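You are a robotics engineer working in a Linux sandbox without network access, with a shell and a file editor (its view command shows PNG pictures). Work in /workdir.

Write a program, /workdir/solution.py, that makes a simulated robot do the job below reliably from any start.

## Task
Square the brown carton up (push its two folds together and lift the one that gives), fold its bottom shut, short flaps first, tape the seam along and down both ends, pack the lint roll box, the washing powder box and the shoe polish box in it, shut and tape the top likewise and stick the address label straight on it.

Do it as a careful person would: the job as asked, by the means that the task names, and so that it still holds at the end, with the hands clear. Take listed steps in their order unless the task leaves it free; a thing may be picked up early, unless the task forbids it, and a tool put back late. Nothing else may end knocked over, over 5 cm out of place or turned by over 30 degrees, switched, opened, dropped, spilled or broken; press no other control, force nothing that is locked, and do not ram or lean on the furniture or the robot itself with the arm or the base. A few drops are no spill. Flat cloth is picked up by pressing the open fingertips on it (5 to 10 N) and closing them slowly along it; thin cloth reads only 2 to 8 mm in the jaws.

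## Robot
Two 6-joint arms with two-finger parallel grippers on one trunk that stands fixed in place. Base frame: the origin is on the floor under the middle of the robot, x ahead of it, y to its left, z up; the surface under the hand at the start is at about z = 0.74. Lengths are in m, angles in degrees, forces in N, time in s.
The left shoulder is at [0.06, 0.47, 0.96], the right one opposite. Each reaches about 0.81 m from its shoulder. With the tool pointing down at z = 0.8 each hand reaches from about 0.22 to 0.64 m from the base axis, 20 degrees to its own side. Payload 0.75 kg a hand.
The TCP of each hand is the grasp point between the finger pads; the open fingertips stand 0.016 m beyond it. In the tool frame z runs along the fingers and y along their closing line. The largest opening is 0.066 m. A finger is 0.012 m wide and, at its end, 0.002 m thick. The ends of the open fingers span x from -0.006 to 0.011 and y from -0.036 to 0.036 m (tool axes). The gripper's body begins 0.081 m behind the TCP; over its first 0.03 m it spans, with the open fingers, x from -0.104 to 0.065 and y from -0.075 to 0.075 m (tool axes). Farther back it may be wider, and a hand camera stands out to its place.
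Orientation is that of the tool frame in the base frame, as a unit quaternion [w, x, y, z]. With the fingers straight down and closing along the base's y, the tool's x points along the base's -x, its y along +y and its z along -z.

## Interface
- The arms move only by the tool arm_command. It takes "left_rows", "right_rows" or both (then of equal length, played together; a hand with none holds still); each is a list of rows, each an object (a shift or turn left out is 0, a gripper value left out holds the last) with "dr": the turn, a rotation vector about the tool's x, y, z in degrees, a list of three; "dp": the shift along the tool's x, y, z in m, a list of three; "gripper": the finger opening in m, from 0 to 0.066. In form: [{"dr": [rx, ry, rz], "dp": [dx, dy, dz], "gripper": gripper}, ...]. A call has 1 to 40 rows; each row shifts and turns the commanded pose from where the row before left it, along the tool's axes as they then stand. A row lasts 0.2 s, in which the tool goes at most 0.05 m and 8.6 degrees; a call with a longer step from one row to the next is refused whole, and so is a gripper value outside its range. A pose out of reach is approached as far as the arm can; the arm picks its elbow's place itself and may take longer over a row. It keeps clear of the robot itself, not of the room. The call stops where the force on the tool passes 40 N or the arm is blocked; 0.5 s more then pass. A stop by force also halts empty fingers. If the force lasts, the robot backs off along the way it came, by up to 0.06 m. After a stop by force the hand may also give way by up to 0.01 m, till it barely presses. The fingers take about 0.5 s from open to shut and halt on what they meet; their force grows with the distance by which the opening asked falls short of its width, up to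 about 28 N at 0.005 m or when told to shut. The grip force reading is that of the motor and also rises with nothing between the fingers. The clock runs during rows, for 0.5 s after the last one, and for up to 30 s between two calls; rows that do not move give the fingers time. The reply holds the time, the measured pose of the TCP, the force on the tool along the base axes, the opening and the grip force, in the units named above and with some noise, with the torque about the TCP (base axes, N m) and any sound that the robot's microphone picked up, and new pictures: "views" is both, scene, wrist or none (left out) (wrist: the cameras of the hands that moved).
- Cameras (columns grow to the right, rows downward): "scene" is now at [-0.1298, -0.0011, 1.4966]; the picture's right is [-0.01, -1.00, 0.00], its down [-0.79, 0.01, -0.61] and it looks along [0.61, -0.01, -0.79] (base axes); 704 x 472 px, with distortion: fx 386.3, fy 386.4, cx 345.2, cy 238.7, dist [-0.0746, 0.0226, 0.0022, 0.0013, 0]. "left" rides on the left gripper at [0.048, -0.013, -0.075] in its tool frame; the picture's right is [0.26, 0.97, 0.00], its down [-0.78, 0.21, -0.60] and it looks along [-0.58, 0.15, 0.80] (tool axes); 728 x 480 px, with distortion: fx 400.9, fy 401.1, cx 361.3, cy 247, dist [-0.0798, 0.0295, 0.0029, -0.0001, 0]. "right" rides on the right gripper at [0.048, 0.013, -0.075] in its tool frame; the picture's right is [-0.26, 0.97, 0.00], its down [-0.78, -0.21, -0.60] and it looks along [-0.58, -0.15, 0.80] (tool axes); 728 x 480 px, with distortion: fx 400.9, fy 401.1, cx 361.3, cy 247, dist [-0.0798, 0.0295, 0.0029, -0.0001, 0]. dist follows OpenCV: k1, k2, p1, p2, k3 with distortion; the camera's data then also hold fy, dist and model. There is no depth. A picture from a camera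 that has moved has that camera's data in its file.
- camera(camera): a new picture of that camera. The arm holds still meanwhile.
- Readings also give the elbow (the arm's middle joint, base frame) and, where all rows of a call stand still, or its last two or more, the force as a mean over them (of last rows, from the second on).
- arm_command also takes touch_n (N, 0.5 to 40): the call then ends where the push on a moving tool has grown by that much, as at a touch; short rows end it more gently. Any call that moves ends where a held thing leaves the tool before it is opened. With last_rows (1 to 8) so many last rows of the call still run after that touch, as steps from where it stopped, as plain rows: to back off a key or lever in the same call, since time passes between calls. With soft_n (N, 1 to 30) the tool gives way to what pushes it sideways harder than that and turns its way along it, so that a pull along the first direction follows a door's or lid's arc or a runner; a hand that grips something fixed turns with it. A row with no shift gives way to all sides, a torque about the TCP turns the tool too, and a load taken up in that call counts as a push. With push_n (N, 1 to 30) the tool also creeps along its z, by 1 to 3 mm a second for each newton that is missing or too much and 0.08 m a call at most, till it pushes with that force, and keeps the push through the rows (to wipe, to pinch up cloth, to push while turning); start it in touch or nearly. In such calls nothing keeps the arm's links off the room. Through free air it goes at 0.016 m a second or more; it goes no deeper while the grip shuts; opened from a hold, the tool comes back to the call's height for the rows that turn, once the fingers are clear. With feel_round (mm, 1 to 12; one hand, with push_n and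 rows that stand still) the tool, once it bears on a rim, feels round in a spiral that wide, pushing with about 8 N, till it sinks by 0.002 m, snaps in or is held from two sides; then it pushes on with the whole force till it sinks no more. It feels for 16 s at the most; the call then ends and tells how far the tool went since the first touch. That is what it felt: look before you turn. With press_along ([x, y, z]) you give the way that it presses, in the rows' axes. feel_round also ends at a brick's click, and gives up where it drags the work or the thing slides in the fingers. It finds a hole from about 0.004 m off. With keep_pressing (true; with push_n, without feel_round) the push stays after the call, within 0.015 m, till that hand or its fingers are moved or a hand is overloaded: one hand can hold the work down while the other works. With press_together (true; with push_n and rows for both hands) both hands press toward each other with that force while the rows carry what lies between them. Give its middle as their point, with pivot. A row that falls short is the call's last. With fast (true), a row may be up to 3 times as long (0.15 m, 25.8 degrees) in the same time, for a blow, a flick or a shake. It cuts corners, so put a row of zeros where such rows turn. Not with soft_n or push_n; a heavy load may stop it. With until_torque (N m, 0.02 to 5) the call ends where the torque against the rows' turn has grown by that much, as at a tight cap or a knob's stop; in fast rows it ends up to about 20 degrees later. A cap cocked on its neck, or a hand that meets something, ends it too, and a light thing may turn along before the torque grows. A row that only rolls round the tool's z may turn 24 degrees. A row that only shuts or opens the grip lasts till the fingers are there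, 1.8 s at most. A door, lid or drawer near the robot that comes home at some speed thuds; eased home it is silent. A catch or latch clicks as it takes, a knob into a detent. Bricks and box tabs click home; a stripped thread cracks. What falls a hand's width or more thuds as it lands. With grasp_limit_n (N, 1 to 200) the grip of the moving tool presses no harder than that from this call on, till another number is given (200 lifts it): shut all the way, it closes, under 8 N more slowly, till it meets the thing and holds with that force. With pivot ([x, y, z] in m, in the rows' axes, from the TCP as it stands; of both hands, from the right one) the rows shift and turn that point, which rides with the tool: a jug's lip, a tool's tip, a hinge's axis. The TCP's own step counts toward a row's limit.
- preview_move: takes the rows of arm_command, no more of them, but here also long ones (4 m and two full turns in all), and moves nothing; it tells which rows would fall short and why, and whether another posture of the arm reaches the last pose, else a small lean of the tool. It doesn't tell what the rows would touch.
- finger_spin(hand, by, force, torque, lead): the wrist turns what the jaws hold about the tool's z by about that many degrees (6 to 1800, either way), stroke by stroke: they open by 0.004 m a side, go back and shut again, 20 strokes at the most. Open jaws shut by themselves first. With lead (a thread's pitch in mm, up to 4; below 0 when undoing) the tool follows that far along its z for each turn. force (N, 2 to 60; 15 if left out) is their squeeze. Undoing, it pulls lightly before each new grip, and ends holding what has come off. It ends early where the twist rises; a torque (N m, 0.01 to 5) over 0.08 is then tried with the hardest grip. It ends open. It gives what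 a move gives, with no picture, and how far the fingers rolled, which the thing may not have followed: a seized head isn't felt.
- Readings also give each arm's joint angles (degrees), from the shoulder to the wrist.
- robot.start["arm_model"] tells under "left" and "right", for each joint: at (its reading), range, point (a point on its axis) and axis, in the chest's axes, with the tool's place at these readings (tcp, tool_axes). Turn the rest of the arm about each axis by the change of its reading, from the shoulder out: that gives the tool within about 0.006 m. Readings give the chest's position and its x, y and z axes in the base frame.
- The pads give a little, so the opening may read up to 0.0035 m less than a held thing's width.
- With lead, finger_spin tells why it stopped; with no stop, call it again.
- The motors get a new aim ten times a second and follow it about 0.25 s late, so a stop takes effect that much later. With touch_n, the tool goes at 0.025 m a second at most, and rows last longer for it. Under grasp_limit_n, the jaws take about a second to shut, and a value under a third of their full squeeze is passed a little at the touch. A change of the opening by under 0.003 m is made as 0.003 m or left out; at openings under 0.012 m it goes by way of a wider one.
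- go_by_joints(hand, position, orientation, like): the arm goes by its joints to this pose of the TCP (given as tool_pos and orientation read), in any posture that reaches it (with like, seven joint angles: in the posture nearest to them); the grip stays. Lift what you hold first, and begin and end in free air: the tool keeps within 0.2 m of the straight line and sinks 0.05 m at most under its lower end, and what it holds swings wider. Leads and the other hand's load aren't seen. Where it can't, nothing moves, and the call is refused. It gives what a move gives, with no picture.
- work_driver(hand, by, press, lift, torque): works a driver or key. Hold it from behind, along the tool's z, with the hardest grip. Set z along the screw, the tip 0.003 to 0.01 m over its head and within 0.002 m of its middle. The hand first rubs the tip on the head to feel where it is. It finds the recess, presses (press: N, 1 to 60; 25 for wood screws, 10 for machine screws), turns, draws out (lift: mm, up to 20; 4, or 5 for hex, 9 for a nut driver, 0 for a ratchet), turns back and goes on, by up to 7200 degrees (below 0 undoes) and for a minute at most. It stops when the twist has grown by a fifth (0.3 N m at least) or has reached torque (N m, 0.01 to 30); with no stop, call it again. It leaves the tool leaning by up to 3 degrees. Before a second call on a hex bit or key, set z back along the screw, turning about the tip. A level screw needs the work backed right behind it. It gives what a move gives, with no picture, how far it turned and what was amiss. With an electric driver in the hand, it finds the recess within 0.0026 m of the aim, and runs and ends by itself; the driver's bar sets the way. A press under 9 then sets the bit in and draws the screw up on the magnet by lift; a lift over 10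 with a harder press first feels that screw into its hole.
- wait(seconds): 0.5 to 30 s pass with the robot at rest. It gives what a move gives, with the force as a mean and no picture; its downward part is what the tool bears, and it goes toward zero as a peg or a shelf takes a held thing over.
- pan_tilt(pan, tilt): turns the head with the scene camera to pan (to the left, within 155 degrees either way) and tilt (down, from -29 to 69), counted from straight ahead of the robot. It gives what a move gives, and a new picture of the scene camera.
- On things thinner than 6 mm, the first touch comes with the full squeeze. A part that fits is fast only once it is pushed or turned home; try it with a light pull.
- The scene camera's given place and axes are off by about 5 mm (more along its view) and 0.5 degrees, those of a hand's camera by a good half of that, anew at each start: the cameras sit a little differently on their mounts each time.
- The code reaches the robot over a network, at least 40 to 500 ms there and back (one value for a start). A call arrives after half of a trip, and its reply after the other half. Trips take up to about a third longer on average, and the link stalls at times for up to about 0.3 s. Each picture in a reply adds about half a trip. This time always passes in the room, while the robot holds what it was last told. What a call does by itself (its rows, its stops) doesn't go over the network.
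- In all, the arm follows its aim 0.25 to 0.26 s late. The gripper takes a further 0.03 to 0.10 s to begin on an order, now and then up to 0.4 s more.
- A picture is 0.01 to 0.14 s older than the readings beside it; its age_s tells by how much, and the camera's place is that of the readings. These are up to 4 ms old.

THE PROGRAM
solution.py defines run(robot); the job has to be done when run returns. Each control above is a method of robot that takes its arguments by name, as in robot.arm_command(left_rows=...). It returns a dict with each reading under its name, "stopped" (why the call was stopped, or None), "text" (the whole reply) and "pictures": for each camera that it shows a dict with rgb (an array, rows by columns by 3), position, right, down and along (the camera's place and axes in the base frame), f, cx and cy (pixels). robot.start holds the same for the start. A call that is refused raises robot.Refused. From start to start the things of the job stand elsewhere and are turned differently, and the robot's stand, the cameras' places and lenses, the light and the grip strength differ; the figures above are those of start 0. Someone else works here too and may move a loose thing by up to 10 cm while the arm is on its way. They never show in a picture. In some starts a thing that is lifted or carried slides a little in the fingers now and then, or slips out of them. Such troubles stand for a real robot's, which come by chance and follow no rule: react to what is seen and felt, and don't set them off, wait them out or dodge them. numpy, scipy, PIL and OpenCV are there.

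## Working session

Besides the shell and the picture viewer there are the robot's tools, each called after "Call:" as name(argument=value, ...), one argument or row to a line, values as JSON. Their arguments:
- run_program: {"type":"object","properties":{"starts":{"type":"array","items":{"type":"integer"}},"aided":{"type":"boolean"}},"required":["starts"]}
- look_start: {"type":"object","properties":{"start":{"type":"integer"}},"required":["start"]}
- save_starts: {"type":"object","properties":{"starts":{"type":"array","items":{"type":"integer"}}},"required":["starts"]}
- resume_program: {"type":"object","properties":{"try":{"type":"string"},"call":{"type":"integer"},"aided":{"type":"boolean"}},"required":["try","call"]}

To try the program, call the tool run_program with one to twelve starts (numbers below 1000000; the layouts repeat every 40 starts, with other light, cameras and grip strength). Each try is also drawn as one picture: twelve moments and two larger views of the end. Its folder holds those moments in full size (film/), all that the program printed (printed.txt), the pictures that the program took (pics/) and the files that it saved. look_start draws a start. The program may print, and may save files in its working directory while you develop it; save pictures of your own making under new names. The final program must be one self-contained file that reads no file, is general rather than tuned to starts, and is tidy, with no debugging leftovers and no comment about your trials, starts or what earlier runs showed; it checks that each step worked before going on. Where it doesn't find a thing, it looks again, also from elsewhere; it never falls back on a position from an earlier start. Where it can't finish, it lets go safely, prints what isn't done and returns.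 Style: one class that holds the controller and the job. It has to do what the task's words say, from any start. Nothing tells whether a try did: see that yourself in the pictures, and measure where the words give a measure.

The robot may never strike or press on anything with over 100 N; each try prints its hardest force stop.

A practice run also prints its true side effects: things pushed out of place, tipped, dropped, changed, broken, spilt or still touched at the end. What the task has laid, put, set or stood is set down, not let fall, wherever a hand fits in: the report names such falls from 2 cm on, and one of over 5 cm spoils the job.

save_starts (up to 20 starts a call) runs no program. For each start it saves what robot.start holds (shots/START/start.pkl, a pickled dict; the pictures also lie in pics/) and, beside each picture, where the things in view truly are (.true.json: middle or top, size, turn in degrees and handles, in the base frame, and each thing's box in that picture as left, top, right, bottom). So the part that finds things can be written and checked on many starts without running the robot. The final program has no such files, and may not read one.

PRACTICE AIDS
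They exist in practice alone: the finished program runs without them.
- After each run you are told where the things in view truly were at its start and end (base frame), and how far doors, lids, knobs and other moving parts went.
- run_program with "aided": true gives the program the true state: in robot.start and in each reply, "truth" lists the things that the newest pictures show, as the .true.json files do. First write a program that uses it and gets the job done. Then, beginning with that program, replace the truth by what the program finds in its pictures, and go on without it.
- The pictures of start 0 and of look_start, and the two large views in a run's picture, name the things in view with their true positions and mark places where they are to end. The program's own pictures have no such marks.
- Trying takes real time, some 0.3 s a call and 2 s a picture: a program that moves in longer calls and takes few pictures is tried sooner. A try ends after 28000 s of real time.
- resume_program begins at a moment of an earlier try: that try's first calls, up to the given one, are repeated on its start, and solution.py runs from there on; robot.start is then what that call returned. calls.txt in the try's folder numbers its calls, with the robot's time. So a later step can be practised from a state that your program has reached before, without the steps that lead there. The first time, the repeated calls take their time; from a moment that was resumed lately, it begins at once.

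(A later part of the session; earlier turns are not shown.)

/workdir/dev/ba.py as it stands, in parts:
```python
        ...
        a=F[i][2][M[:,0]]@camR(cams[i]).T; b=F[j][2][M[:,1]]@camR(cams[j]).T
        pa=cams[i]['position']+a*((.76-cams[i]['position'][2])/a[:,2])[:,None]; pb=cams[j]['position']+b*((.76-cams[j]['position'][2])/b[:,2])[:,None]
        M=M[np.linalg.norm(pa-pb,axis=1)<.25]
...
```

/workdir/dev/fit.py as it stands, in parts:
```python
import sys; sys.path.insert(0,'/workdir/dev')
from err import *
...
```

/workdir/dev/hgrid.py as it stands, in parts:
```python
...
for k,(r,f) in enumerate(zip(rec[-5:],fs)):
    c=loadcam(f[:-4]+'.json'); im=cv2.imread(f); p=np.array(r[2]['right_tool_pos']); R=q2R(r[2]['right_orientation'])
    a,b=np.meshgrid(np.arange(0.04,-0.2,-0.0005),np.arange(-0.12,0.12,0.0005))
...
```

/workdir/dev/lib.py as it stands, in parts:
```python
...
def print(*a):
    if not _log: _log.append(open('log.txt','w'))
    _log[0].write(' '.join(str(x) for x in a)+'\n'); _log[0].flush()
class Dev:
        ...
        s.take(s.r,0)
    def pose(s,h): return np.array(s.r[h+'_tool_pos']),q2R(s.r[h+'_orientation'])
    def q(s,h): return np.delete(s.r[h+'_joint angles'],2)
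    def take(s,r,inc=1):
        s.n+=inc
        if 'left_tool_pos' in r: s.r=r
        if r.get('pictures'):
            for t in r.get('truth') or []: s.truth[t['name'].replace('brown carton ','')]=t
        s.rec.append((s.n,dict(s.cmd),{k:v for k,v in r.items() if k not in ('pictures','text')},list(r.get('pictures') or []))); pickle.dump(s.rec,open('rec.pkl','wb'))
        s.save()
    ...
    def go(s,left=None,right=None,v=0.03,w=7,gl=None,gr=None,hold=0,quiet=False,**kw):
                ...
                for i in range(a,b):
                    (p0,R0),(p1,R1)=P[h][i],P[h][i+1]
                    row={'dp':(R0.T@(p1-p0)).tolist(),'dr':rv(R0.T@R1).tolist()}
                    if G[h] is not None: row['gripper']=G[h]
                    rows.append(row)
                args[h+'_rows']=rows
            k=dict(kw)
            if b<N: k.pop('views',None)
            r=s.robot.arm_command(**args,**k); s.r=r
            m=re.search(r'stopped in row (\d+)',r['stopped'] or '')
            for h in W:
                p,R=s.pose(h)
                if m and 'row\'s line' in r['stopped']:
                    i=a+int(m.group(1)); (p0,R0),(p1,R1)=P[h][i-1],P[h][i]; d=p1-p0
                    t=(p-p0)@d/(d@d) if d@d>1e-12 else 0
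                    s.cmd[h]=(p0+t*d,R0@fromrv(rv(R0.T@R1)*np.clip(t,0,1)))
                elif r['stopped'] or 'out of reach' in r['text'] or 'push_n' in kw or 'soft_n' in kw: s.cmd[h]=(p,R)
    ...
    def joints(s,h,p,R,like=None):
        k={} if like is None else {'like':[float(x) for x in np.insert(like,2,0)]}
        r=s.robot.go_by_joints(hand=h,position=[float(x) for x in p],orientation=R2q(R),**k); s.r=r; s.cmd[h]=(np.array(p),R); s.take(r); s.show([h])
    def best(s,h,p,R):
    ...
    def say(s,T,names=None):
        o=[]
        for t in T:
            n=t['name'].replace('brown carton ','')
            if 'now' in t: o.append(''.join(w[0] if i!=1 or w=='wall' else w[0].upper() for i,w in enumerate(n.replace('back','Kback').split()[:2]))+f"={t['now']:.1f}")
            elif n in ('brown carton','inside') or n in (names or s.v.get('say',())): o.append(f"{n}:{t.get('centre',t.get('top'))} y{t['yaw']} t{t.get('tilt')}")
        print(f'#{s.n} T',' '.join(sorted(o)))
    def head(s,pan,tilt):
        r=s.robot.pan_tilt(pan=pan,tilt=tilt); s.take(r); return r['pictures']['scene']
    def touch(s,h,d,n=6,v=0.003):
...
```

```bash
cd /workdir; mkdir -p src; cat > src/a_head.py <<'E'
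"""Erects, packs, tapes and labels a carton with two soft six-joint arms and three cameras."""
import itertools

import cv2
import numpy as np
from scipy import optimize, sparse
from scipy.spatial.transform import Rotation

X, Y, Z = np.eye(3)
NONE = np.zeros(3)
HANDS = ("left", "right")
SIDE = {"left": -1, "right": 1}
OTHER = {"left": "right", "right": "left"}
TABLE = 0.74

# The arm: joint ranges, stiffness (N m a degree), and the friction and sag of each joint (degrees).
LIMITS = np.array([[-175, 175], [-104, 70], [2, 178], [-175, 175], [-105, 126], [-175, 175]], float)
STIFFNESS = np.array([1.25, 4.6, 4.0, 1.0, 1.6, 0.2])
FRICTION = np.array([0.3, 0.3, 0.3, 0.4, 0.2, 0.5])
SAG = np.array([0.0, -0.3, 0.0, 0.0, 0.0, 0.0])
UPPER_ARM, FOREARM, WRIST = np.array([0.06, 0.0, 0.3]), 0.3, 0.1998
OPEN = 0.066
TIP = np.array([0.0025, 0.0, 0.015])
REST = np.array([0.0, -25.0, 105.0, 0.0, 85.0, 0.0])


class Failed(Exception):
    """A step of the job could not be done."""


def vec(*values):
    return np.array(values, float)


def sin(degrees):
    return np.sin(np.radians(degrees))


def cos(degrees):
    return np.cos(np.radians(degrees))


def unit(v):
    return np.asarray(v, float) / np.linalg.norm(v)


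def wrap(degrees, period=360):
    return (degrees + period / 2) % period - period / 2


def heading(degrees):
    return vec(cos(degrees), sin(degrees), 0)


def azimuth(v):
    return np.degrees(np.arctan2(v[1], v[0]))


def turn(axis, degrees):
    """The rotation about a unit axis."""
    k = np.array([[0, -axis[2], axis[1]], [axis[2], 0, -axis[0]], [-axis[1], axis[0], 0]])
    return np.eye(3) + sin(degrees) * k + (1 - cos(degrees)) * k @ k


def to_vector(rotation):
    return Rotation.from_matrix(rotation).as_rotvec(degrees=True)


def from_vector(degrees):
    angle = np.linalg.norm(degrees)
    return turn(degrees / angle, angle) if angle > 1e-9 else np.eye(3)


def frame(z, x=None, y=None):
    """Axes with this z, and x or y as near to the given one as can be."""
    z = unit(z)
    x = unit(np.cross(y, z) if x is None else x - z * (x @ z))
    return np.c_[x, np.cross(z, x), z]


def at(point, axes, tool_point=TIP, force=NONE):
    """The waypoint that brings a point of the tool to a place, where it exerts a force."""
    return point - axes @ tool_point, axes, np.r_[force, np.cross(axes @ tool_point, force)]


def shifted(waypoint, shift):
    """The waypoint moved, without its force."""
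    return at(waypoint[0] + shift, waypoint[1], NONE)


def between(a, b, share):
    return (a[0] + (b[0] - a[0]) * share, a[1] @ from_vector(to_vector(a[1].T @ b[1]) * share),
            a[2] + (b[2] - a[2]) * share)


def steps(a, b, step, angle):
    return max(1, int(np.ceil(max(np.linalg.norm(b[0] - a[0]) / step,
                                  np.linalg.norm(to_vector(a[1].T @ b[1])) / angle) - 1e-6)))


def shoulder(hand):
    return vec(0.06, -0.47 * SIDE[hand], 0.96)


def forward(hand, q):
    """The TCP, the tool's axes, the elbow and the wrist at these joint angles."""
    s = SIDE[hand]
    axes = turn(Z, s * q[0]) @ turn(Y, q[1])
    elbow = shoulder(hand) + axes @ UPPER_ARM
    axes = axes @ turn(Y, q[2])
    wrist = elbow + axes[:, 2] * FOREARM
    axes = axes @ turn(Z, s * q[3]) @ turn(Y, q[4]) @ turn(Z, s * q[5])
    return wrist + axes[:, 2] * WRIST, axes, elbow, wrist


def inverse(hand, waypoint):
    """The joint angles for a pose, with the wrist bent either way; none if it is out of reach."""
    s, upper = SIDE[hand], np.linalg.norm(UPPER_ARM)
    w = waypoint[0] - waypoint[1][:, 2] * WRIST - shoulder(hand)
    d = np.linalg.norm(w)
    if not 0.1 < d < upper + FOREARM - 0.008:
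        return []
    slope = np.degrees(np.arctan2(np.hypot(w[0], w[1]), w[2]))
    lift = slope - np.degrees(np.arccos((upper**2 + d * d - FOREARM**2) / (2 * upper * d))
                              + np.arctan2(UPPER_ARM[0], UPPER_ARM[2]))
    pitch = slope + np.degrees(np.arccos((FOREARM**2 + d * d - upper**2) / (2 * FOREARM * d)))
    m = (turn(Z, azimuth(w)) @ turn(Y, pitch)).T @ waypoint[1]
    bend = np.degrees(np.arccos(np.clip(m[2, 2], -1, 1)))
    return [vec(s * azimuth(w), lift, pitch - lift, s * azimuth(k * m[:, 2]), k * bend,
                s * azimuth((-k * m[2, 0], k * m[2, 1]))) for k in (1, -1)]


def nearest(hand, waypoint, like):
    found = [like + wrap(q - like) for q in inverse(hand, waypoint)]
    return min(found, key=lambda q: np.abs(q - like).sum()) if found else None


def margin(q):
    return min((q - LIMITS[:, 0]).min(), (LIMITS[:, 1] - q).min())


def jacobian(hand, q):
    """The TCP's shift and turn for a turn of each joint (radians)."""
    s = SIDE[hand]
    tcp, axes, elbow, wrist = forward(hand, q)
    base = turn(Z, s * q[0])
    fore = base @ turn(Y, q[1] + q[2])
    turns = np.array([s * Z, base[:, 1], base[:, 1], s * fore[:, 2], (fore @ turn(Z, s * q[3]))[:, 1], s * axes[:, 2]])
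    places = np.array([shoulder(hand), shoulder(hand), elbow, wrist, wrist, wrist])
    return np.c_[np.cross(turns, tcp - places), turns].T


def project(view, points):
    """The pixels (column, row) of points; those outside the lens's field land far off the picture."""
    local = (np.asarray(points) - view["place"]) @ view["axes"]
    depth = np.maximum(local[..., 2], 1e-3)
    x, y = np.clip(local[..., 0] / depth, -2, 2), np.clip(local[..., 1] / depth, -2, 2)
    k1, k2, p1, p2, k3 = view["dist"]
    r2 = x * x + y * y
    gain = 1 + r2 * (k1 + r2 * (k2 + r2 * k3))
    return np.stack([view["f"] * (x * gain + 2 * p1 * x * y + p2 * (r2 + 2 * x * x)) + view["cx"],
                     view["fy"] * (y * gain + p1 * (r2 + 2 * y * y) + 2 * p2 * x * y) + view["cy"]], -1)


def undistort(view, pixels):
    """The rays through pixels in the camera's axes, with z = 1."""
    lens = np.array([[view["f"], 0, view["cx"]], [0, view["fy"], view["cy"]], [0, 0, 1.0]])
    flat = cv2.undistortPoints(np.asarray(pixels, float).reshape(-1, 1, 2), lens, np.asarray(view["dist"], float))
    return np.c_[flat.reshape(-1, 2), np.ones(len(flat))]


def on_level(view, pixels, z):
    rays = undistort(view, pixels) @ view["axes"].T
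    return view["place"] + rays * ((z - view["place"][2]) / np.minimum(rays[:, 2], -1e-3))[:, None]
E
cat > dev/pick.py <<'E'
import sys; sys.path.insert(0,'/workdir/src'); from a_head import *
np.set_printoptions(precision=2,suppress=True,linewidth=200)
import pickle
cal=pickle.load(open('runs/071_start8/cal.pkl','rb'))
print('fk err',np.abs([forward(e[0],e[1])[0]-e[2][0] for e in cal[:52]]).max(0)*1000, np.abs([to_vector(forward(e[0],e[1])[1]@e[2][1].T) for e in cal[:52]]).max(0),cal[3][1])
rng=np.random.default_rng(0); h='right'; C=frame(vec(-.58,-.15,.8),x=vec(-.26,.97,0)); pool=[]
while len(pool)<1500:
    p=vec(rng.uniform(.2,.5),-rng.uniform(0,.45),rng.uniform(.95,1.15)); t=vec(.58,-.04,.78)
    R=frame(t-p-vec(0,0,.05),x=-Y)@turn(Z,rng.uniform(-180,180))@C.T
    if np.linalg.norm(t-p)<.3: continue
    for q in inverse(h,(p,R)):
        if margin(q)>15 and abs(q[4])>20 and forward(h,q)[3][2]>.95 and (p+R@vec(-.11,0,-.1))[2]>.92: pool.append(q)
def D(q):
    p,R=forward(h,q)[:2]; t=p+R@vec(.048,.013,-.075); J=jacobian(h,q); J[:3]+=np.cross(J[3:].T,t-p).T; J[:3]*=17.45
    M=np.c_[J,np.block([[R,0*R],[0*R,R]]),np.block([[np.eye(3),np.cross(np.eye(3),t-vec(.5,0,.8)).T*17.45],[0*R,np.eye(3)]])]
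    return M/np.r_[[.7]*3,[.08]*3][:,None]
Ds=[D(q) for q in pool]; P0=np.diag(1/np.r_[[1.5]*6,[3]*3,[.3]*3,[5]*3,[.4]*3]**2)
W=np.vstack([np.c_[(lambda J,R:(J[:3]+np.cross(J[3:].T,R[:,2]*.05).T)*17.45)(jacobian(h,q),forward(h,q)[1]),np.zeros((3,12))] for q in pool[::50]])
cost=lambda S:np.sqrt(np.trace(W@np.linalg.inv(P0+sum(Ds[i].T@Ds[i] for i in S))@W.T)/len(W))
S=[]
for n in range(10):
    S.append(min(range(len(pool)),key=lambda i:cost(S+[i]))); print(n+1,round(cost(S),2),end='; ')
S=S[:9]
best=min((rng.permutation(S) for _ in range(30000)),key=lambda o:np.abs(np.diff([REST]+[pool[i] for i in o]+[REST],axis=0)).max(1).sum())
for i in best: print(pool[i].round().astype(int).tolist(),forward(h,pool[i])[0])
print(forward(h,REST))
E
python3 dev/pick.py
```

```text
fk err [0.85 0.74 0.83] [0.2  0.18 0.19] [12.4 30.  78.4 71.7 84.3 32.5]
1 4.93; 2 1.63; 3 1.28; 4 1.24; 5 1.22; 6 1.21; 7 1.2; 8 1.2; 9 1.2; 10 1.19; [-69, -56, 157, 84, 101, 87] [ 0.25 -0.43  1.11]
[-69, -56, 157, 84, 101, 87] [ 0.25 -0.43  1.11]
[42, 35, 37, 11, 71, 128] [ 0.5  -0.02  1.11]
[-29, -28, 153, -129, -88, 126] [ 0.22 -0.38  0.98]
[114, -76, 160, -59, 110, -16] [ 0.22 -0.44  1.02]
[79, -45, 154, -102, 31, -116] [ 0.21 -0.21  1.08]
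[58, 24, 70, -51, 63, -114] [ 0.47 -0.06  1.07]
[78, -18, 119, 153, -79, -157] [ 0.2  -0.23  1.02]
[-7, 30, 63, 29, 110, -61] [ 0.49 -0.43  1.01]
(array([ 0.33, -0.47,  1.12]), array([[-0.97,  0.  ,  0.26],
       [ 0.  ,  1.  ,  0.  ],
       [-0.26,  0.  , -0.97]]), array([-0.01, -0.47,  1.26]), array([ 0.28, -0.47,  1.31]))
```

```bash
cd /workdir; sed -i 's/^REST = .*/REST = np.array([-10.0, -20.0, 105.0, 0.0, 85.0, 0.0])\nSURVEY = np.array([[-7, 30, 63, 29, 110, -61], [58, 24, 70, -51, 63, -114], [79, -45, 154, -102, 31, -116],\n                   [78, -18, 119, 153, -79, -157], [42, 35, 37, 11, 71, 128], [-40, -40, 145, 75, 90, 70],\n                   [-29, -28, 150, -129, -88, 126], [40, -10, 105, 0, 85, 10]], float)/' src/a_head.py
cat >> src/a_head.py <<'E'


def corrected(shot, error):
    """A picture with its camera's true pose, given six joint offsets and the mount's shift and turn."""
    place, axes = shot["place"], shot["axes"]
    if shot["camera"] in HANDS:
        read, true = forward(shot["camera"], shot["q"]), forward(shot["camera"], shot["q"] + error[:6])
        change = true[1] @ read[1].T
        place, axes = true[0] + change @ (place - read[0]), change @ axes
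    return {**shot, "place": place + axes @ error[6:9], "axes": axes @ from_vector(error[9:])}


def feature_tracks(shots):
    """Points seen in three pictures or more, each as a list of (picture, ray in its camera's axes)."""
    sift, found = cv2.SIFT_create(1500, contrastThreshold=0.02), []
    for shot in shots:
        zoom = 2 if shot["camera"] == "scene" else 1
        grey = cv2.resize(cv2.cvtColor(shot["rgb"], cv2.COLOR_RGB2GRAY), None, fx=zoom, fy=zoom,
                          interpolation=cv2.INTER_CUBIC)
        lit = (cv2.blur(grey, (15, 15)) > 0.35 * np.percentile(grey, 85)).astype(np.uint8)
        keys, marks = sift.detectAndCompute(grey, cv2.erode(lit, np.ones((9, 9), np.uint8)))
        pixels = (np.array([k.pt for k in keys] or [(0, 0)]) + 0.5) / zoom - 0.5
        found.append((marks, undistort(shot, pixels), on_level(shot, pixels, TABLE + 0.03)))
    parent = {}

    def root(node):
        while parent.setdefault(node, node) != node:
            node = parent[node]
        return node

    for i, j in itertools.combinations(range(len(shots)), 2):
        if shots[i]["camera"] == shots[j]["camera"] == "scene" or min(len(found[i][1]), len(found[j][1])) < 12:
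            continue
        pairs = np.array([(a.queryIdx, a.trainIdx) for a, b in cv2.BFMatcher().knnMatch(found[i][0], found[j][0], 2)
                          if a.distance < 0.75 * b.distance], int).reshape(-1, 2)
        pairs = pairs[np.linalg.norm(found[i][2][pairs[:, 0]] - found[j][2][pairs[:, 1]], axis=1) < 0.25]
        if len(pairs) >= 12:
            good = cv2.findEssentialMat(found[i][1][pairs[:, 0], :2], found[j][1][pairs[:, 1], :2], np.eye(3),
                                        cv2.RANSAC, 0.999, 0.003)[1]
            if good is not None and np.count_nonzero(good) >= 10:
                for a, b in pairs[good.ravel() > 0]:
                    parent[root((i, a))] = root((j, b))
    groups = {}
    for node in list(parent):
        groups.setdefault(root(node), []).append(node)
    return [[(i, found[i][1][k]) for i, k in group] for group in groups.values()
            if len({i for i, _ in group}) == len(group) >= 3]


def meeting_point(places, directions):
    across = np.eye(3) - directions[:, :, None] * directions[:, None, :] / (directions**2).sum(1)[:, None, None]
    return np.linalg.solve(across.sum(0) + 1e-9 * np.eye(3), np.einsum("nij,nj->i", across, places))


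def adjust_bundle(shots):
    """The errors of the arms and camera mounts that make the pictures agree, and each camera's count of good points."""
    cameras, tracks, points = HANDS + ("scene",), [], []
    for track in feature_tracks(shots):
        point = meeting_point(np.array([shots[i]["place"] for i, _ in track]),
                              np.array([shots[i]["axes"] @ ray for i, ray in track]))
        if 0.2 < point[0] < 1.0 and 0.66 < point[2] < 1.05:
            tracks.append(track)
            points.append(point)
    if len(tracks) < 50:
        raise Failed("the cameras see too little to be calibrated")
    seen_in = np.array([i for track in tracks for i, _ in track])
    which = np.array([n for n, track in enumerate(tracks) for _ in track])
    rays = np.array([ray[:2] for track in tracks for _, ray in track])
    owner = np.array([cameras.index(shot["camera"]) for shot in shots])
    spread = vec(0.6, 0.6, 0.6, 2, 2, 1.5, 0.003, 0.003, 0.004, 0.25, 0.25, 0.25)
    prior = np.r_[np.tile(0.5 / spread, 3)**2, np.full(3 * len(points), 10.0)]
    columns = np.repeat(np.c_[owner[seen_in, None] * 12 + np.arange(12), 36 + which[:, None] * 3 + np.arange(3)], 2, 0)
    errors, points = np.zeros((3, 12)), np.array(points)

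    def misfit(error, point):
        views = [corrected(shot, error[k]) for shot, k in zip(shots, owner)]
        local = np.einsum("nji,nj->ni", np.array([v["axes"] for v in views])[seen_in],
                          point[which] - np.array([v["place"] for v in views])[seen_in])
        return (local[:, :2] / local[:, 2:] - rays) * 400

    for tolerance in np.maximum(25 * 0.75**np.arange(20), 0.7):
        miss = misfit(errors, points)
        weight = 1 / np.sqrt(1 + (miss**2).sum(1, keepdims=True) / tolerance**2)
        slopes = [misfit(errors + 1e-5 * e, points) for e in np.eye(12)]
        slopes += [misfit(errors, points + 1e-5 * e) for e in np.eye(3)]
        slopes = np.stack([(s - miss) * weight / 1e-5 for s in slopes], -1)
        system = sparse.csr_matrix((slopes.ravel(), (np.repeat(np.arange(miss.size), 15), columns.ravel())),
                                   shape=(miss.size, len(prior)))
        change = sparse.linalg.spsolve((system.T @ system + sparse.diags(prior)).tocsc(),
                                       system.T @ (miss * weight).ravel()
                                       + prior * np.r_[errors.ravel(), np.zeros(points.size)])
        errors, points = errors - change[:36].reshape(3, 12), points - change[36:].reshape(-1, 3)
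    good = np.linalg.norm(misfit(errors, points), axis=1) < 1.2
    return dict(zip(cameras, errors)), np.bincount(owner[seen_in][good], minlength=3)


def block(centre, yaw, size):
    """An upright box as an obstacle: its middle, axes and half size."""
    return np.array(centre, float), turn(Z, yaw), np.array(size, float) / 2


def gap_to(spheres, box):
    """The least distance of spheres (rows of x, y, z, radius) from a box."""
    out = np.abs((spheres[:, :3] - box[0]) @ box[1]) - box[2]
    return (np.linalg.norm(np.maximum(out, 0), axis=1) + np.minimum(out.max(1), 0) - spheres[:, 3]).min()


def gap_between(a, b):
    return (np.linalg.norm(a[:, None, :3] - b[None, :, :3], axis=2) - a[:, 3:] - b[:, 3]).min()


def hand_spheres(opening):
    """The fingers (first ten rows), rail, cameras and wrist as spheres in the tool's axes."""
    finger = ((0.0025, 0.001, 0.010, 0.005), (0.002, 0.002, -0.004, 0.009), (0, 0.004, -0.02, 0.014),
              (0, 0.006, -0.04, 0.02), (0, 0.008, -0.062, 0.025))
    return np.array([(x, s * (opening / 2 + y), z, r) for x, y, z, r in finger for s in (-1, 1)]
                    + [(x, y, -0.097, 0.017) for x in (-0.012, 0.012) for y in np.linspace(-0.06, 0.06, 5)]
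                    + [(0.046, -0.01, -0.094, 0.018), (0.046, 0.01, -0.094, 0.018), (-0.055, 0, -0.12, 0.028),
                       (-0.086, 0, -0.118, 0.028), (0, 0, -0.135, 0.04), (0, 0, -0.17, 0.035), (0, 0, -0.2, 0.04)])


def placed(spheres, pose):
    return np.c_[pose[0] + spheres[:, :3] @ pose[1].T, spheres[:, 3]]


def rod(a, b, radius, count):
    return np.c_[np.linspace(a, b, count), np.full(count, radius)]
E
sed -i 's/^from scipy import optimize, sparse/from scipy import optimize, sparse\nimport scipy.sparse.linalg/' src/a_head.py
cat > src/d_ctrl.py <<'E'


class Packer:
    """The controller of the two arms, and the job."""

    def __init__(self, robot):
        self.robot, self.reading, self.heard = robot, robot.start, []
        self.error = {camera: np.zeros(12) for camera in HANDS + ("scene",)}
        self.opening = {hand: OPEN for hand in HANDS}
        self.held = {hand: np.zeros((0, 4)) for hand in HANDS}
        self.aim, self.aim_joints, self.sent, self.trim, self.drag = {}, {}, {}, {}, {}
        self.obstacles = {"platform": block((-0.14, 0, 0.79), 0, (0.6, 1.3, 0.086)),
                          "leaflets": block((0.96, 0, 0.85), 0, (0.4, 2, 0.3)),
                          "other work": block((0.6, 0.7, 0.78), 0, (0.56, 0.6, 0.1)),
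                          "head": block((-0.25, 0, 1.3), 0, (0.3, 0.16, 0.9))}
        self.wood, self.things, self.carton = {}, {}, None
        for hand in HANDS:
            self.adopt(hand)

    # Readings

    def call(self, control, **arguments):
        reply = getattr(self.robot, control)(**arguments)
        if "left_tool_pos" in reply:
            self.reading = reply
        self.heard += [line for line in reply["text"].split("\n") if line.startswith("heard")]
        return reply

    def read_pose(self, hand):
        w, x, y, z = self.reading[hand + "_orientation"]
        return np.array(self.reading[hand + "_tool_pos"]), Rotation.from_quat([x, y, z, w]).as_matrix()

    def joints(self, hand):
        """The true joint angles; the finer reading of the tool's pose sharpens them."""
        q = np.delete(self.reading[hand + "_joint angles"], 2)
        (place, axes), model = self.read_pose(hand), forward(hand, q)
        q = q + self.joint_change(hand, q, place - model[0], to_vector(axes @ model[1].T))
        return q + self.error[hand][:6]

    def joint_change(self, hand, q, shift, twist):
        scale = vec(1, 1, 1, 0.2, 0.2, 0.2)
        slopes = jacobian(hand, q) * scale[:, None]
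        return np.linalg.solve(slopes.T @ slopes + 4e-4 * np.eye(6), slopes.T @ (np.r_[np.degrees(shift), twist] * scale))

    def pose(self, hand):
        return at(*forward(hand, self.joints(hand))[:2], NONE)

    def point(self, hand, tool_point=TIP):
        place, axes, _ = self.pose(hand)
        return place + axes @ tool_point

    def width(self, hand):
        return self.reading[hand + "_width"]

    def adopt(self, hand):
        """Takes the hand's present pose as its aim, as the robot does after a stop."""
        self.aim_joints[hand], self.aim[hand], self.sent[hand] = self.joints(hand), self.pose(hand), self.read_pose(hand)
        self.trim[hand], self.drag[hand] = np.zeros(6), np.zeros(6)

    def shoot(self, camera, head=None):
        """A picture with its camera's pose as read; head is the pan and tilt for the scene camera."""
        if head is None or np.abs(np.subtract(self.reading["head pan, tilt"], head)).max() < 1:
            picture = self.call("camera", camera=camera)["pictures"][camera]
        else:
            picture = self.call("pan_tilt", pan=float(head[0]), tilt=float(head[1]))["pictures"][camera]
        shot = {key: picture[key] for key in ("f", "fy", "cx", "cy", "dist")}
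        shot.update(camera=camera, rgb=np.ascontiguousarray(picture["rgb"], np.uint8), place=np.array(picture["position"]),
                    axes=frame(np.array(picture["along"]), x=np.array(picture["right"])),
                    arms=[self.spheres(hand, self.joints(hand)) for hand in HANDS])
        if camera in HANDS:
            shot["q"] = self.joints(camera) - self.error[camera][:6]
        return shot

    # Room for the arms

    def spheres(self, hand, q, opening=None):
        """The hand, what it holds, the forearm and the upper arm (last twelve rows)."""
        tcp, axes, elbow, wrist = forward(hand, q)
        tool = np.r_[hand_spheres(self.opening[hand] if opening is None else opening), self.held[hand]]
        return np.r_[placed(tool, (tcp, axes)), rod(wrist, elbow, 0.042, 7), rod(elbow, shoulder(hand), 0.045, 5)]

    def room(self, hand, path, opening=None, ignore=(), extra=(), fingers=True, partner=True):
        """The least distance from anything at each posture of a path."""
        boxes = [box for name, box in self.obstacles.items() if not name.startswith(tuple(ignore))] + list(extra)
        others = rod(shoulder(hand), shoulder(hand) - 0.12 * Z, 0.08, 3)
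        if partner:
            others = np.r_[others, self.spheres(OTHER[hand], self.aim_joints[OTHER[hand]])]
        gaps = []
        for q in path:
            body = self.spheres(hand, q, opening)[0 if fingers else 10:]
            gap = min(gap_between(body[:-8], others), gap_between(body[:-13], body[-4:]),
                      (body[:, 2] - body[:, 3]).min() - TABLE, *(gap_to(body[:-2], box) for box in boxes))
            gaps.append(min(gap, gap_between(body, others[3:])) if partner else gap)
        return np.array(gaps)

    def trace(self, hand, waypoints, start=None):
        """Joint paths along waypoints that keep within the joints' ranges, for each bend of the wrist."""
        dense = [waypoints[0]]
        for a, b in zip(waypoints, waypoints[1:]):
            count = steps(a, b, 0.03, 12)
            dense += [between(a, b, (i + 1) / count) for i in range(count)]
        paths = []
        for q in inverse(hand, dense[0]) if start is None else [start]:
            path = []
            for waypoint in dense:
                last, q = q, nearest(hand, waypoint, q)
                if q is None or margin(q - self.error[hand][:6]) < 2 or np.abs(q - last).max() > 50:
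                    break
                path.append(q)
            else:
                paths.append(np.array(path))
        return paths

    def ease(self, hand, path):
        """How well a joint path keeps from the joints' ends, a straight wrist and a stretched elbow; 1 at best."""
        return min(1, min(map(margin, path)) / 15, np.abs(path[:, 4]).min() / 25, (path[:, 2].min() - 20) / 25)

    def route(self, hand, goal):
        """Postures that lead through free air to the goal."""
        start, random = self.aim_joints[hand], np.random.default_rng(0)
        ends = self.room(hand, [start, goal]) - 0.004

        def free(a, b):
            path = np.linspace(a, b, int(np.abs(b - a).max() / 4) + 2)
            need = np.minimum(ends[0] + 0.001 * np.abs(path - start).max(1), ends[1] + 0.001 * np.abs(path - goal).max(1))
            return all(self.room(hand, [path[i]])[0] >= min(need[i], 0.03) for i in random.permutation(len(path)))

        if free(start, goal):
            return [goal]
        trees = [[start]], [[goal]]
        for attempt in range(3000):
            near, far = trees[attempt % 2], trees[1 - attempt % 2]
            branch = near[random.integers(len(near)) if attempt > 150 else 0]
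            via = branch[-1] + random.random() * (far[0][0] - branch[-1]) * (attempt % 3 > 0)
            via = via + random.normal(size=6) * vec(15, 15, 15, 25, 20, 25) * min(2, 0.4 + attempt / 100)
            if margin(via) < 8 or via[2] < 20 or not free(branch[-1], via):
                continue
            near.append(branch + [via])
            for other in sorted(far, key=lambda b: np.abs(b[-1] - via).sum())[:2] + far[:1]:
                if free(via, other[-1]):
                    way = near[-1] + other[::-1]
                    return (way[::-1] if attempt % 2 else way)[1:]
        raise Failed(f"the {hand} arm finds no free way")

    # Motion

    def command(self, hand, q, load):
        """The pose to ask for, so that the soft joints come to q and the tool exerts the load."""
        self.drag[hand] = np.clip(self.drag[hand] + (q - self.aim_joints[hand]) / 0.5, -1, 1)
        self.aim_joints[hand] = q
        ask = q - self.error[hand][:6] + SAG + FRICTION * self.drag[hand] + self.trim[hand]
        ask = ask + jacobian(hand, q).T @ load / STIFFNESS
        return forward(hand, np.clip(ask, LIMITS[:, 0] + 0.3, LIMITS[:, 1] - 0.3))[:2]

    def play(self, poses, grip, **options):
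        """Sends the hands through lists of commanded poses; false if the robot stopped short."""
        rows = {hand: [] for hand in poses}
        for goals in zip(*poses.values()):
            legs = {hand: (at(*self.sent[hand], NONE), at(*goal, NONE)) for hand, goal in zip(poses, goals)}
            count = max(steps(a, b, 0.048, 8.3) for a, b in legs.values())
            for (hand, (a, b)), i in itertools.product(legs.items(), range(count)):
                (place, axes), self.sent[hand] = self.sent[hand], between(a, b, (i + 1) / count)[:2]
                rows[hand].append({"dp": (axes.T @ (self.sent[hand][0] - place)).tolist(),
                                   "dr": to_vector(axes.T @ self.sent[hand][1]).tolist(),
                                   **({"gripper": float(grip[hand])} if hand in grip else {})})
        self.opening.update(grip)
        for first in range(0, len(rows[next(iter(rows))]), 40):
            reply = self.call("arm_command", **{hand + "_rows": rows[hand][first:first + 40] for hand in rows}, **options)
            if reply["stopped"] or "out of reach" in reply["text"]:
                for hand in rows:
                    self.adopt(hand)
                return False
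        return True

    def move(self, paths, step=0.02, angle=6, grip=None, hold=0, **options):
        """Moves the hands together along equally long lists of waypoints, by so much a row."""
        aims = {hand: [(self.aim[hand], self.aim_joints[hand])] for hand in paths}
        for goals in zip(*paths.values()):
            legs = {hand: (aims[hand][-1][0], goal) for hand, goal in zip(paths, goals)}
            count = max(max(steps(a, b, step, angle), int(np.linalg.norm(b[2][:3] - a[2][:3]) / 3)) for a, b in legs.values())
            for (hand, (a, b)), i in itertools.product(legs.items(), range(count)):
                waypoint = between(a, b, (i + 1) / count)
                q = nearest(hand, waypoint, aims[hand][-1][1])
                if q is None or margin(q - self.error[hand][:6]) < -1:
                    raise Failed(f"the {hand} arm can't follow its path")
                aims[hand].append((waypoint, q))
        poses = {}
        for hand, path in aims.items():
            poses[hand] = [self.command(hand, q, waypoint[2]) for waypoint, q in path[1:]]
            poses[hand] += poses[hand][-1:] * hold
            self.aim[hand] = path[-1][0]
        return self.play(poses, grip or {}, **options)

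    def go(self, hand, *waypoints, grip=None, **options):
        return self.move({hand: waypoints}, grip=None if grip is None else {hand: grip}, **options)

    def shift(self, hand, by, **options):
        return self.go(hand, shifted(self.aim[hand], by), **options)

    def set_grip(self, hand, opening, force=200):
        return self.go(hand, self.aim[hand], grip=opening, hold=3 if force == 200 else 6, grasp_limit_n=force)

    def settle(self, *hands, within=0.002, but=(), rounds=4):
        """Trims the command till the fingertips are at their aim, except along the given directions."""
        for _ in range(rounds):
            astray = {}
            for hand in hands:
                place, axes, _ = self.pose(hand)
                miss, twist = self.aim[hand][0] - place, to_vector(self.aim[hand][1] @ axes.T)
                for direction in but:
                    miss, twist = miss - direction * (direction @ miss), NONE
                if np.linalg.norm(miss) > within or np.linalg.norm(twist) > 600 * within:
                    self.trim[hand] = np.clip(self.trim[hand] + 0.8 * self.joint_change(
                        hand, self.aim_joints[hand], miss, twist), -4, 4)
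                    astray[hand] = [self.aim[hand]]
            if not astray or not self.move(astray, hold=1):
                return

    def jump(self, hand, q):
        """Goes to a posture nearby by the joints, which also ties the rows' commanded pose down anew."""
        self.trim[hand] = np.zeros(6)
        place, axes = self.sent[hand] = self.command(hand, q, np.zeros(6))
        self.aim[hand] = at(*forward(hand, q)[:2], NONE)
        x, y, z, w = Rotation.from_matrix(axes).as_quat().tolist()
        try:
            stopped = self.call("go_by_joints", hand=hand, position=place.tolist(), orientation=[w, x, y, z],
                                like=np.insert(q - self.error[hand][:6], 2, 0).tolist())["stopped"]
        except self.robot.Refused:
            stopped = True
        if stopped:
            self.adopt(hand)
        return not stopped

    def travel(self, hand, goal, grip=None):
        """Takes the arm through free air to a posture."""
        if grip is not None and grip != self.opening[hand]:
            self.set_grip(hand, grip)
        for _ in range(3):
            for via in self.route(hand, goal):
                start = self.aim_joints[hand]
                path = np.linspace(start, via, int(np.abs(via - start).max() / 6) + 2)[1:]
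                if np.abs(np.r_[start[4], path[:, 4]]).min() < 15:
                    arrived = all(self.jump(hand, q) for q in path[::-1][::10][::-1])
                else:
                    arrived = self.play({hand: [self.command(hand, q, np.zeros(6)) for q in path]}, {})
                if not arrived:
                    break
            else:
                if self.jump(hand, goal) and np.abs(self.joints(hand) - goal).max() < 12:
                    return
            self.adopt(hand)
        raise Failed(f"the {hand} arm is held up on its way")

    def approach(self, hand, waypoints, grip=None):
        """Travels to the first waypoint, in the posture in which the arm can best follow them all."""
        paths = self.trace(hand, waypoints)
        if not paths:
            raise Failed(f"the {hand} arm can't reach its work")
        best = max(paths, key=lambda path: self.ease(hand, path) - np.abs(path[0] - self.aim_joints[hand]).sum() / 1500)
        self.travel(hand, best[0], grip)

    def rest(self, *hands):
        for hand in hands:
            if np.abs(self.aim_joints[hand] - REST).max() > 1:
                self.travel(hand, REST)

    def calibrate(self):
        """Finds the offsets of the joints and camera mounts from pictures taken in many postures."""
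        self.obstacles["unseen"] = block((0.5, 0, 0.78), 0, (0.7, 1.4, 0.1))
        self.rest(*HANDS)
        shots = [self.shoot("scene", head) for head in ((15, 50), (-15, 50), (0, 55))]
        for hand in HANDS:
            for q in SURVEY:
                self.travel(hand, q)
                shots.append(self.shoot(hand))
            self.rest(hand)
        self.error, counts = adjust_bundle(shots)
        if counts[:2].min() < 100 or counts[2] < 20:
            raise Failed("the cameras could not be calibrated")
        for hand in HANDS:
            self.aim_joints[hand] = self.aim_joints[hand] + self.error[hand][:6]
            self.aim[hand] = at(*forward(hand, self.aim_joints[hand])[:2], NONE)
        return [corrected(shot, self.error[shot["camera"]]) for shot in shots]
E
cat > dev/build.sh <<'E'
#!/bin/bash
cd /workdir; cat src/[a-z]_*.py > dev/job.py
E
chmod +x dev/build.sh; dev/build.sh
cat > dev/har.py <<'E'
import sys,pickle,re,glob,traceback,os,time
sys.path.insert(0,'/workdir/dev')
import job
from job import *
np.set_printoptions(precision=3,suppress=True,linewidth=220)
_f=[]
def log(*a):
    if not _f: _f.append(open('log.txt','w'))
    _f[0].write(' '.join(str(x) for x in a)+'\n'); _f[0].flush()
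job.log=log; job.print=log
class Dev(Packer):
    verbose=0; n=0
    def __init__(s,robot,resume=None):
        s.truth={}; s.lags=[]; s.marks={}; s.kept=[]
        super().__init__(robot)
        if resume:
            s.marks=pickle.load(open(f'/workdir/runs/{resume[0]}/marks.pkl','rb')); st=pickle.loads(s.marks[resume[1]]); s.__dict__.update(st); s.marks={k:v for k,v in s.marks.items() if k<=resume[1]}
            if 'left_tool_pos' in robot.start: assert np.abs(np.subtract(robot.start['right_tool_pos'],s.reading['right_tool_pos'])).max()<.003,'resume mismatch'
    def mark(s,name=''):
        st={k:v for k,v in s.__dict__.items() if k not in ('robot','marks','verbose','lags','kept')}; st['reading']={k:v for k,v in s.reading.items() if k!='pictures'}
        s.marks[s.n]=pickle.dumps(st); pickle.dump(s.marks,open('marks.pkl','wb')); log(f'== mark {s.n} {name} t={s.reading["time"]:.0f}')
    def call(s,control,**a):
        try: r=super().call(control,**a)
        except s.robot.Refused as e: log('REFUSED',control,e); raise
        s.n+=1
        if r.get('pictures'):
            for t in r.get('truth') or []: s.truth[t['name'].replace('brown carton ','')]=t
        x=[l for l in r['text'].split('\n') if l and not re.match(r'(time|left_|right_|chest|head pan|(left|right) joints allow|stops so|picture)',l)]
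        x=[l[:150] for l in x if control in ('arm_command','wait') or r['stopped']]
        if control=='arm_command':
            for h in HANDS:
                if h+'_rows' in a: s.lags.append((h,s.aim_joints[h],s.aim_joints[h]-s.joints(h),s.drag[h],s.trim[h],s.aim[h][2]))
        if x or (s.verbose and control=='arm_command'): log(f'#{s.n}',*[s.brief(h) for h in HANDS if h+'_rows' in a],*x)
        return r
    def brief(s,h):
        return f"{h[0]} {s.point(h)} e{((s.aim[h][0]-s.pose(h)[0])*1000).round().astype(int)} F{np.round(s.reading[h+'_force']).astype(int)} w{s.width(h):.3f} q{s.joints(h).round().astype(int)}"
    def shoot(s,camera,head=None):
        v=super().shoot(camera,head); s.kept.append((s.n,{**v,'rgb':cv2.imencode('.png',v['rgb'])[1]},dict(s.truth),dict(s.error),pickle.dumps((s.carton,s.things,s.wood)))); return v
    def say(s,*names):
        o=[]
        for n,t in s.truth.items():
            if 'now' in t and (n=='left wall' or 'flap' in n and abs(t['now'])>2.5): o.append(''.join(w[0] if i!=1 or w=='wall' else w[0].upper() for i,w in enumerate(n.replace('back','Kback').split()[:2]))+f"={t['now']:.0f}")
            elif n in ('brown carton',)+names: o.append(f"{n.split()[-1]}:{t.get('centre',t.get('top'))} y{t['yaw']:.0f} t{t.get('tilt')}")
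        log(f'#{s.n} T',' '.join(sorted(o)))
    def peek(s,*names,head=None):
        s.shoot('scene',head); s.say(*names)
def go(robot,f,resume=None):
    d=Dev(robot,resume)
    try: f(d)
    except BaseException: log(''.join(traceback.format_exc().splitlines(True)[-7:]))
    pickle.dump(d.kept,open('kept.pkl','wb')); pickle.dump(d.lags,open('lags.pkl','wb'))
E
cat > solution.py <<'E'
import sys; sys.path.insert(0,'/workdir/dev')
from har import *
def f(d):
    t=time.process_time(); d.calibrate(); log(d.error,time.process_time()-t); d.mark('cal')
    rng=np.random.default_rng(0)
    for h in HANDS:
        q0=vec(40,15,100,0,65,20); d.travel(h,q0)
        for i in range(24):
            q=q0+rng.uniform(-1,1,6)*vec(8,6,8,25,20,25); d.go(h,at(*forward(h,q)[:2],NONE),step=.01,angle=4)
        d.rest(h)
def run(robot): go(robot,f)
E
```

```text
(no output)
```

Call:
run_program(
  starts=[0,8],
  aided=true,
)

```text
start 0: the program ran to its end; ended at 294 s after 141 calls; force stops 0; side effects: none; picture: runs/072_start0/film.png
truly, at the start (base frame, m): brown carton middle [0.405, 0.005, 0.742], turned -90.0 degrees; lint roll box middle [0.595, 0.079, 0.763], turned 138.0 degrees; brown carton inside top [0.36, 0.005, 0.818], turned -90.0 degrees; washing powder box middle [0.629, -0.098, 0.76], turned 10.0 degrees; shoe polish box middle [0.6, -0.205, 0.758], turned -177.0 degrees; address label middle [0.55, 0.22, 0.815], turned -90.0 degrees; brown carton back bottom flap middle [0.316, -0.145, 0.751], turned to 0.0 degrees (shut 90.0, open 0.0); brown carton back wall middle [0.405, -0.145, 0.751], turned to 178.0 degrees (shut 90.0, open 0.0); brown carton left bottom flap middle [0.32, 0.04, 0.748], turned to 0.0 degrees (shut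 90.0, open 0.0); brown carton front bottom flap middle [0.316, 0.005, 0.742], turned to 0.0 degrees (shut 90.0, open 0.0); brown carton back top flap middle [0.494, -0.145, 0.751], turned to 0.0 degrees (shut 90.0, open 0.0); brown carton left wall middle [0.405, 0.04, 0.748], turned to 2.0 degrees (shut 90.0, open 0.0); brown carton left top flap middle [0.49, 0.04, 0.748], turned to 0.0 degrees (shut 90.0, open 0.0); brown carton front top flap middle [0.494, 0.005, 0.742], turned to 0.0 degrees (shut 90.0, open 0.0); label feeder middle [0.576, 0.22, 0.777], turned -90.0 degrees; red tape gun middle [0.444, -0.403, 0.769], turned 5.0 degrees
truly, at the end (base frame, m): brown carton middle [0.405, 0.005, 0.742], turned -90.0 degrees; lint roll box middle [0.595, 0.079, 0.763], turned 138.0 degrees; brown carton inside top [0.36, 0.005, 0.818], turned -90.0 degrees; washing powder box middle [0.629, -0.098, 0.76], turned 10.0 degrees; shoe polish box middle [0.6, -0.205, 0.758], turned -177.0 degrees; address label middle [0.55, 0.22, 0.815], turned -90.0 degrees; red tape gun middle [0.444, -0.403, 0.769], turned 5.0 degrees; twin castor middle [0.555, 0.558, 0.784], turned -90.0 degrees; twin castor middle [0.555, 0.482, 0.784], turned -90.0 degrees; twin castor middle [0.635, 0.558, 0.784], turned -90.0 degrees; twin castor middle [0.635, 0.482, 0.784], turned -90.0 degrees; castor block middle [0.595, 0.53, 0.753], turned -90.0 degrees
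truly, parts that move: brown carton back bottom flap turns from 90 (shut) to 0 (open) degrees: 0 at the start, 0 to 0 on the way, 0 at the end; brown carton back wall turns from 90 (shut) to 0 (open) degrees: 178 at the start, 178 to 178 on the way, 178 at the end; brown carton left bottom flap turns from 90 (shut) to 0 (open) degrees: 0 at the start, 0 to 0 on the way, 0 at the end; brown carton front bottom flap turns from 90 (shut) to 0 (open) degrees: 0 at the start, 0 to 0 on the way, 0 at the end; brown carton back top flap turns from 90 (shut) to 0 (open) degrees: 0 at the start, 0 to 0 on the way, 0 at the end; brown carton left wall turns from 90 (shut) to 0 (open) degrees: 2 at the start, 2 to 2 on the way, 2 at the end; brown carton left top flap turns from 90 (shut) to 0 (open) degrees: 0 at the start, 0 to 0 on the way, 0 at the end; brown carton front top flap turns from 90 (shut) to 0 (open) degrees: 0 at the start, 0 to 0 on the way, 0 at the end

start 8: the program ran to its end; ended at 314 s after 141 calls; force stops 0; side effects: none; picture: runs/072_start8/film.png
truly, at the start (base frame, m): brown carton middle [0.401, -0.033, 0.742], turned -78.0 degrees; lint roll box middle [0.622, 0.041, 0.763], turned -81.0 degrees; brown carton inside top [0.357, -0.042, 0.818], turned -78.0 degrees; washing powder box middle [0.623, -0.125, 0.76], turned 132.0 degrees; shoe polish box middle [0.661, -0.253, 0.758], turned 29.0 degrees; address label middle [0.47, 0.205, 0.815], turned -69.0 degrees; brown carton left wall middle [0.394, 0.002, 0.748], turned to 2.0 degrees (shut 90.0, open 0.0); brown carton left bottom flap middle [0.311, -0.016, 0.748], turned to 0.0 degrees (shut 90.0, open 0.0); brown carton front bottom flap middle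 [0.314, -0.051, 0.742], turned to 0.0 degrees (shut 90.0, open 0.0); brown carton left top flap middle [0.477, 0.02, 0.748], turned to 0.0 degrees (shut 90.0, open 0.0); label feeder middle [0.494, 0.215, 0.777], turned -69.0 degrees; brown carton front top flap middle [0.488, -0.014, 0.742], turned to 0.0 degrees (shut 90.0, open 0.0); brown carton back wall middle [0.433, -0.179, 0.751], turned to 178.0 degrees (shut 90.0, open 0.0); brown carton back bottom flap middle [0.346, -0.198, 0.751], turned to 0.0 degrees (shut 90.0, open 0.0); brown carton back top flap middle [0.52, -0.16, 0.751], turned to 0.0 degrees (shut 90.0, open 0.0); red tape gun middle [0.421, -0.394, 0.769], turned 2.0 degrees
truly, at the end (base frame, m): brown carton middle [0.401, -0.033, 0.742], turned -78.0 degrees; lint roll box middle [0.622, 0.041, 0.763], turned -81.0 degrees; brown carton inside top [0.357, -0.042, 0.818], turned -78.0 degrees; washing powder box middle [0.623, -0.125, 0.76], turned 132.0 degrees; shoe polish box middle [0.661, -0.253, 0.758], turned 29.0 degrees; address label middle [0.47, 0.205, 0.815], turned -69.0 degrees; red tape gun middle [0.421, -0.394, 0.769], turned 2.0 degrees; twin castor middle [0.555, 0.558, 0.784], turned -90.0 degrees; twin castor middle [0.555, 0.482, 0.784], turned -90.0 degrees; twin castor middle [0.635, 0.558, 0.784], turned -90.0 degrees; twin castor middle [0.635, 0.482, 0.784], turned -90.0 degrees; castor block middle [0.595, 0.53, 0.753], turned -90.0 degrees
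truly, parts that move: brown carton left wall turns from 90 (shut) to 0 (open) degrees: 2 at the start, 2 to 2 on the way, 2 at the end; brown carton left bottom flap turns from 90 (shut) to 0 (open) degrees: 0 at the start, 0 to 0 on the way, 0 at the end; brown carton front bottom flap turns from 90 (shut) to 0 (open) degrees: 0 at the start, 0 to 0 on the way, 0 at the end; brown carton left top flap turns from 90 (shut) to 0 (open) degrees: 0 at the start, 0 to 0 on the way, 0 at the end; brown carton front top flap turns from 90 (shut) to 0 (open) degrees: 0 at the start, 0 to 0 on the way, 0 at the end; brown carton back wall turns from 90 (shut) to 0 (open) degrees: 178 at the start, 178 to 178 on the way, 178 at the end; brown carton back bottom flap turns from 90 (shut) to 0 (open) degrees: 0 at the start, 0 to 0 on the way, 0 at the end; brown carton back top flap turns from 90 (shut) to 0 (open) degrees: 0 at the start, 0 to 0 on the way, 0 at the end
```

```bash
cd /workdir; for r in $(ls -d runs/072*); do cut -c1-330 $r/log.txt | tail -12; head -5 $r/calls.txt | cut -c1-150; tail -1 $r/calls.txt | cut -c1-100; done
```

```text
{'left': array([ 0.064, -0.191,  0.034, -0.741,  1.542,  0.097, -0.002, -0.   ,  0.003,  0.209,  0.076,  0.103]), 'right': array([-0.747, -0.144, -0.54 ,  2.559,  1.966,  0.634,  0.002, -0.002,  0.   ,  0.048,  0.193,  0.127]), 'scene': array([ 0.   ,  0.   ,  0.   ,  0.   ,  0.   ,  0.   , -0.004,  0.006, -0.003,  0.303, -0.607
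== mark 85 cal t=128
1 2.8 s arm_command
2 3.6 s go_by_joints
3 6.4 s arm_command
4 7.3 s go_by_joints
5 8.6 s pan_tilt
141 294.2 s go_by_joints
{'left': array([-0.094,  0.377, -0.377,  1.92 , -2.058, -0.518,  0.   , -0.002, -0.002,  0.071,  0.068,  0.166]), 'right': array([-0.777, -0.063,  0.237,  0.487,  0.448,  1.595, -0.002,  0.003,  0.003, -0.203, -0.088,  0.018]), 'scene': array([ 0.   ,  0.   ,  0.   ,  0.   ,  0.   ,  0.   ,  0.004, -0.006,  0.01 , -0.151,  0.242
== mark 85 cal t=140
1 3.3 s arm_command
2 4.3 s go_by_joints
3 6.6 s arm_command
4 7.6 s go_by_joints
5 8.9 s pan_tilt
141 314.0 s go_by_joints
```

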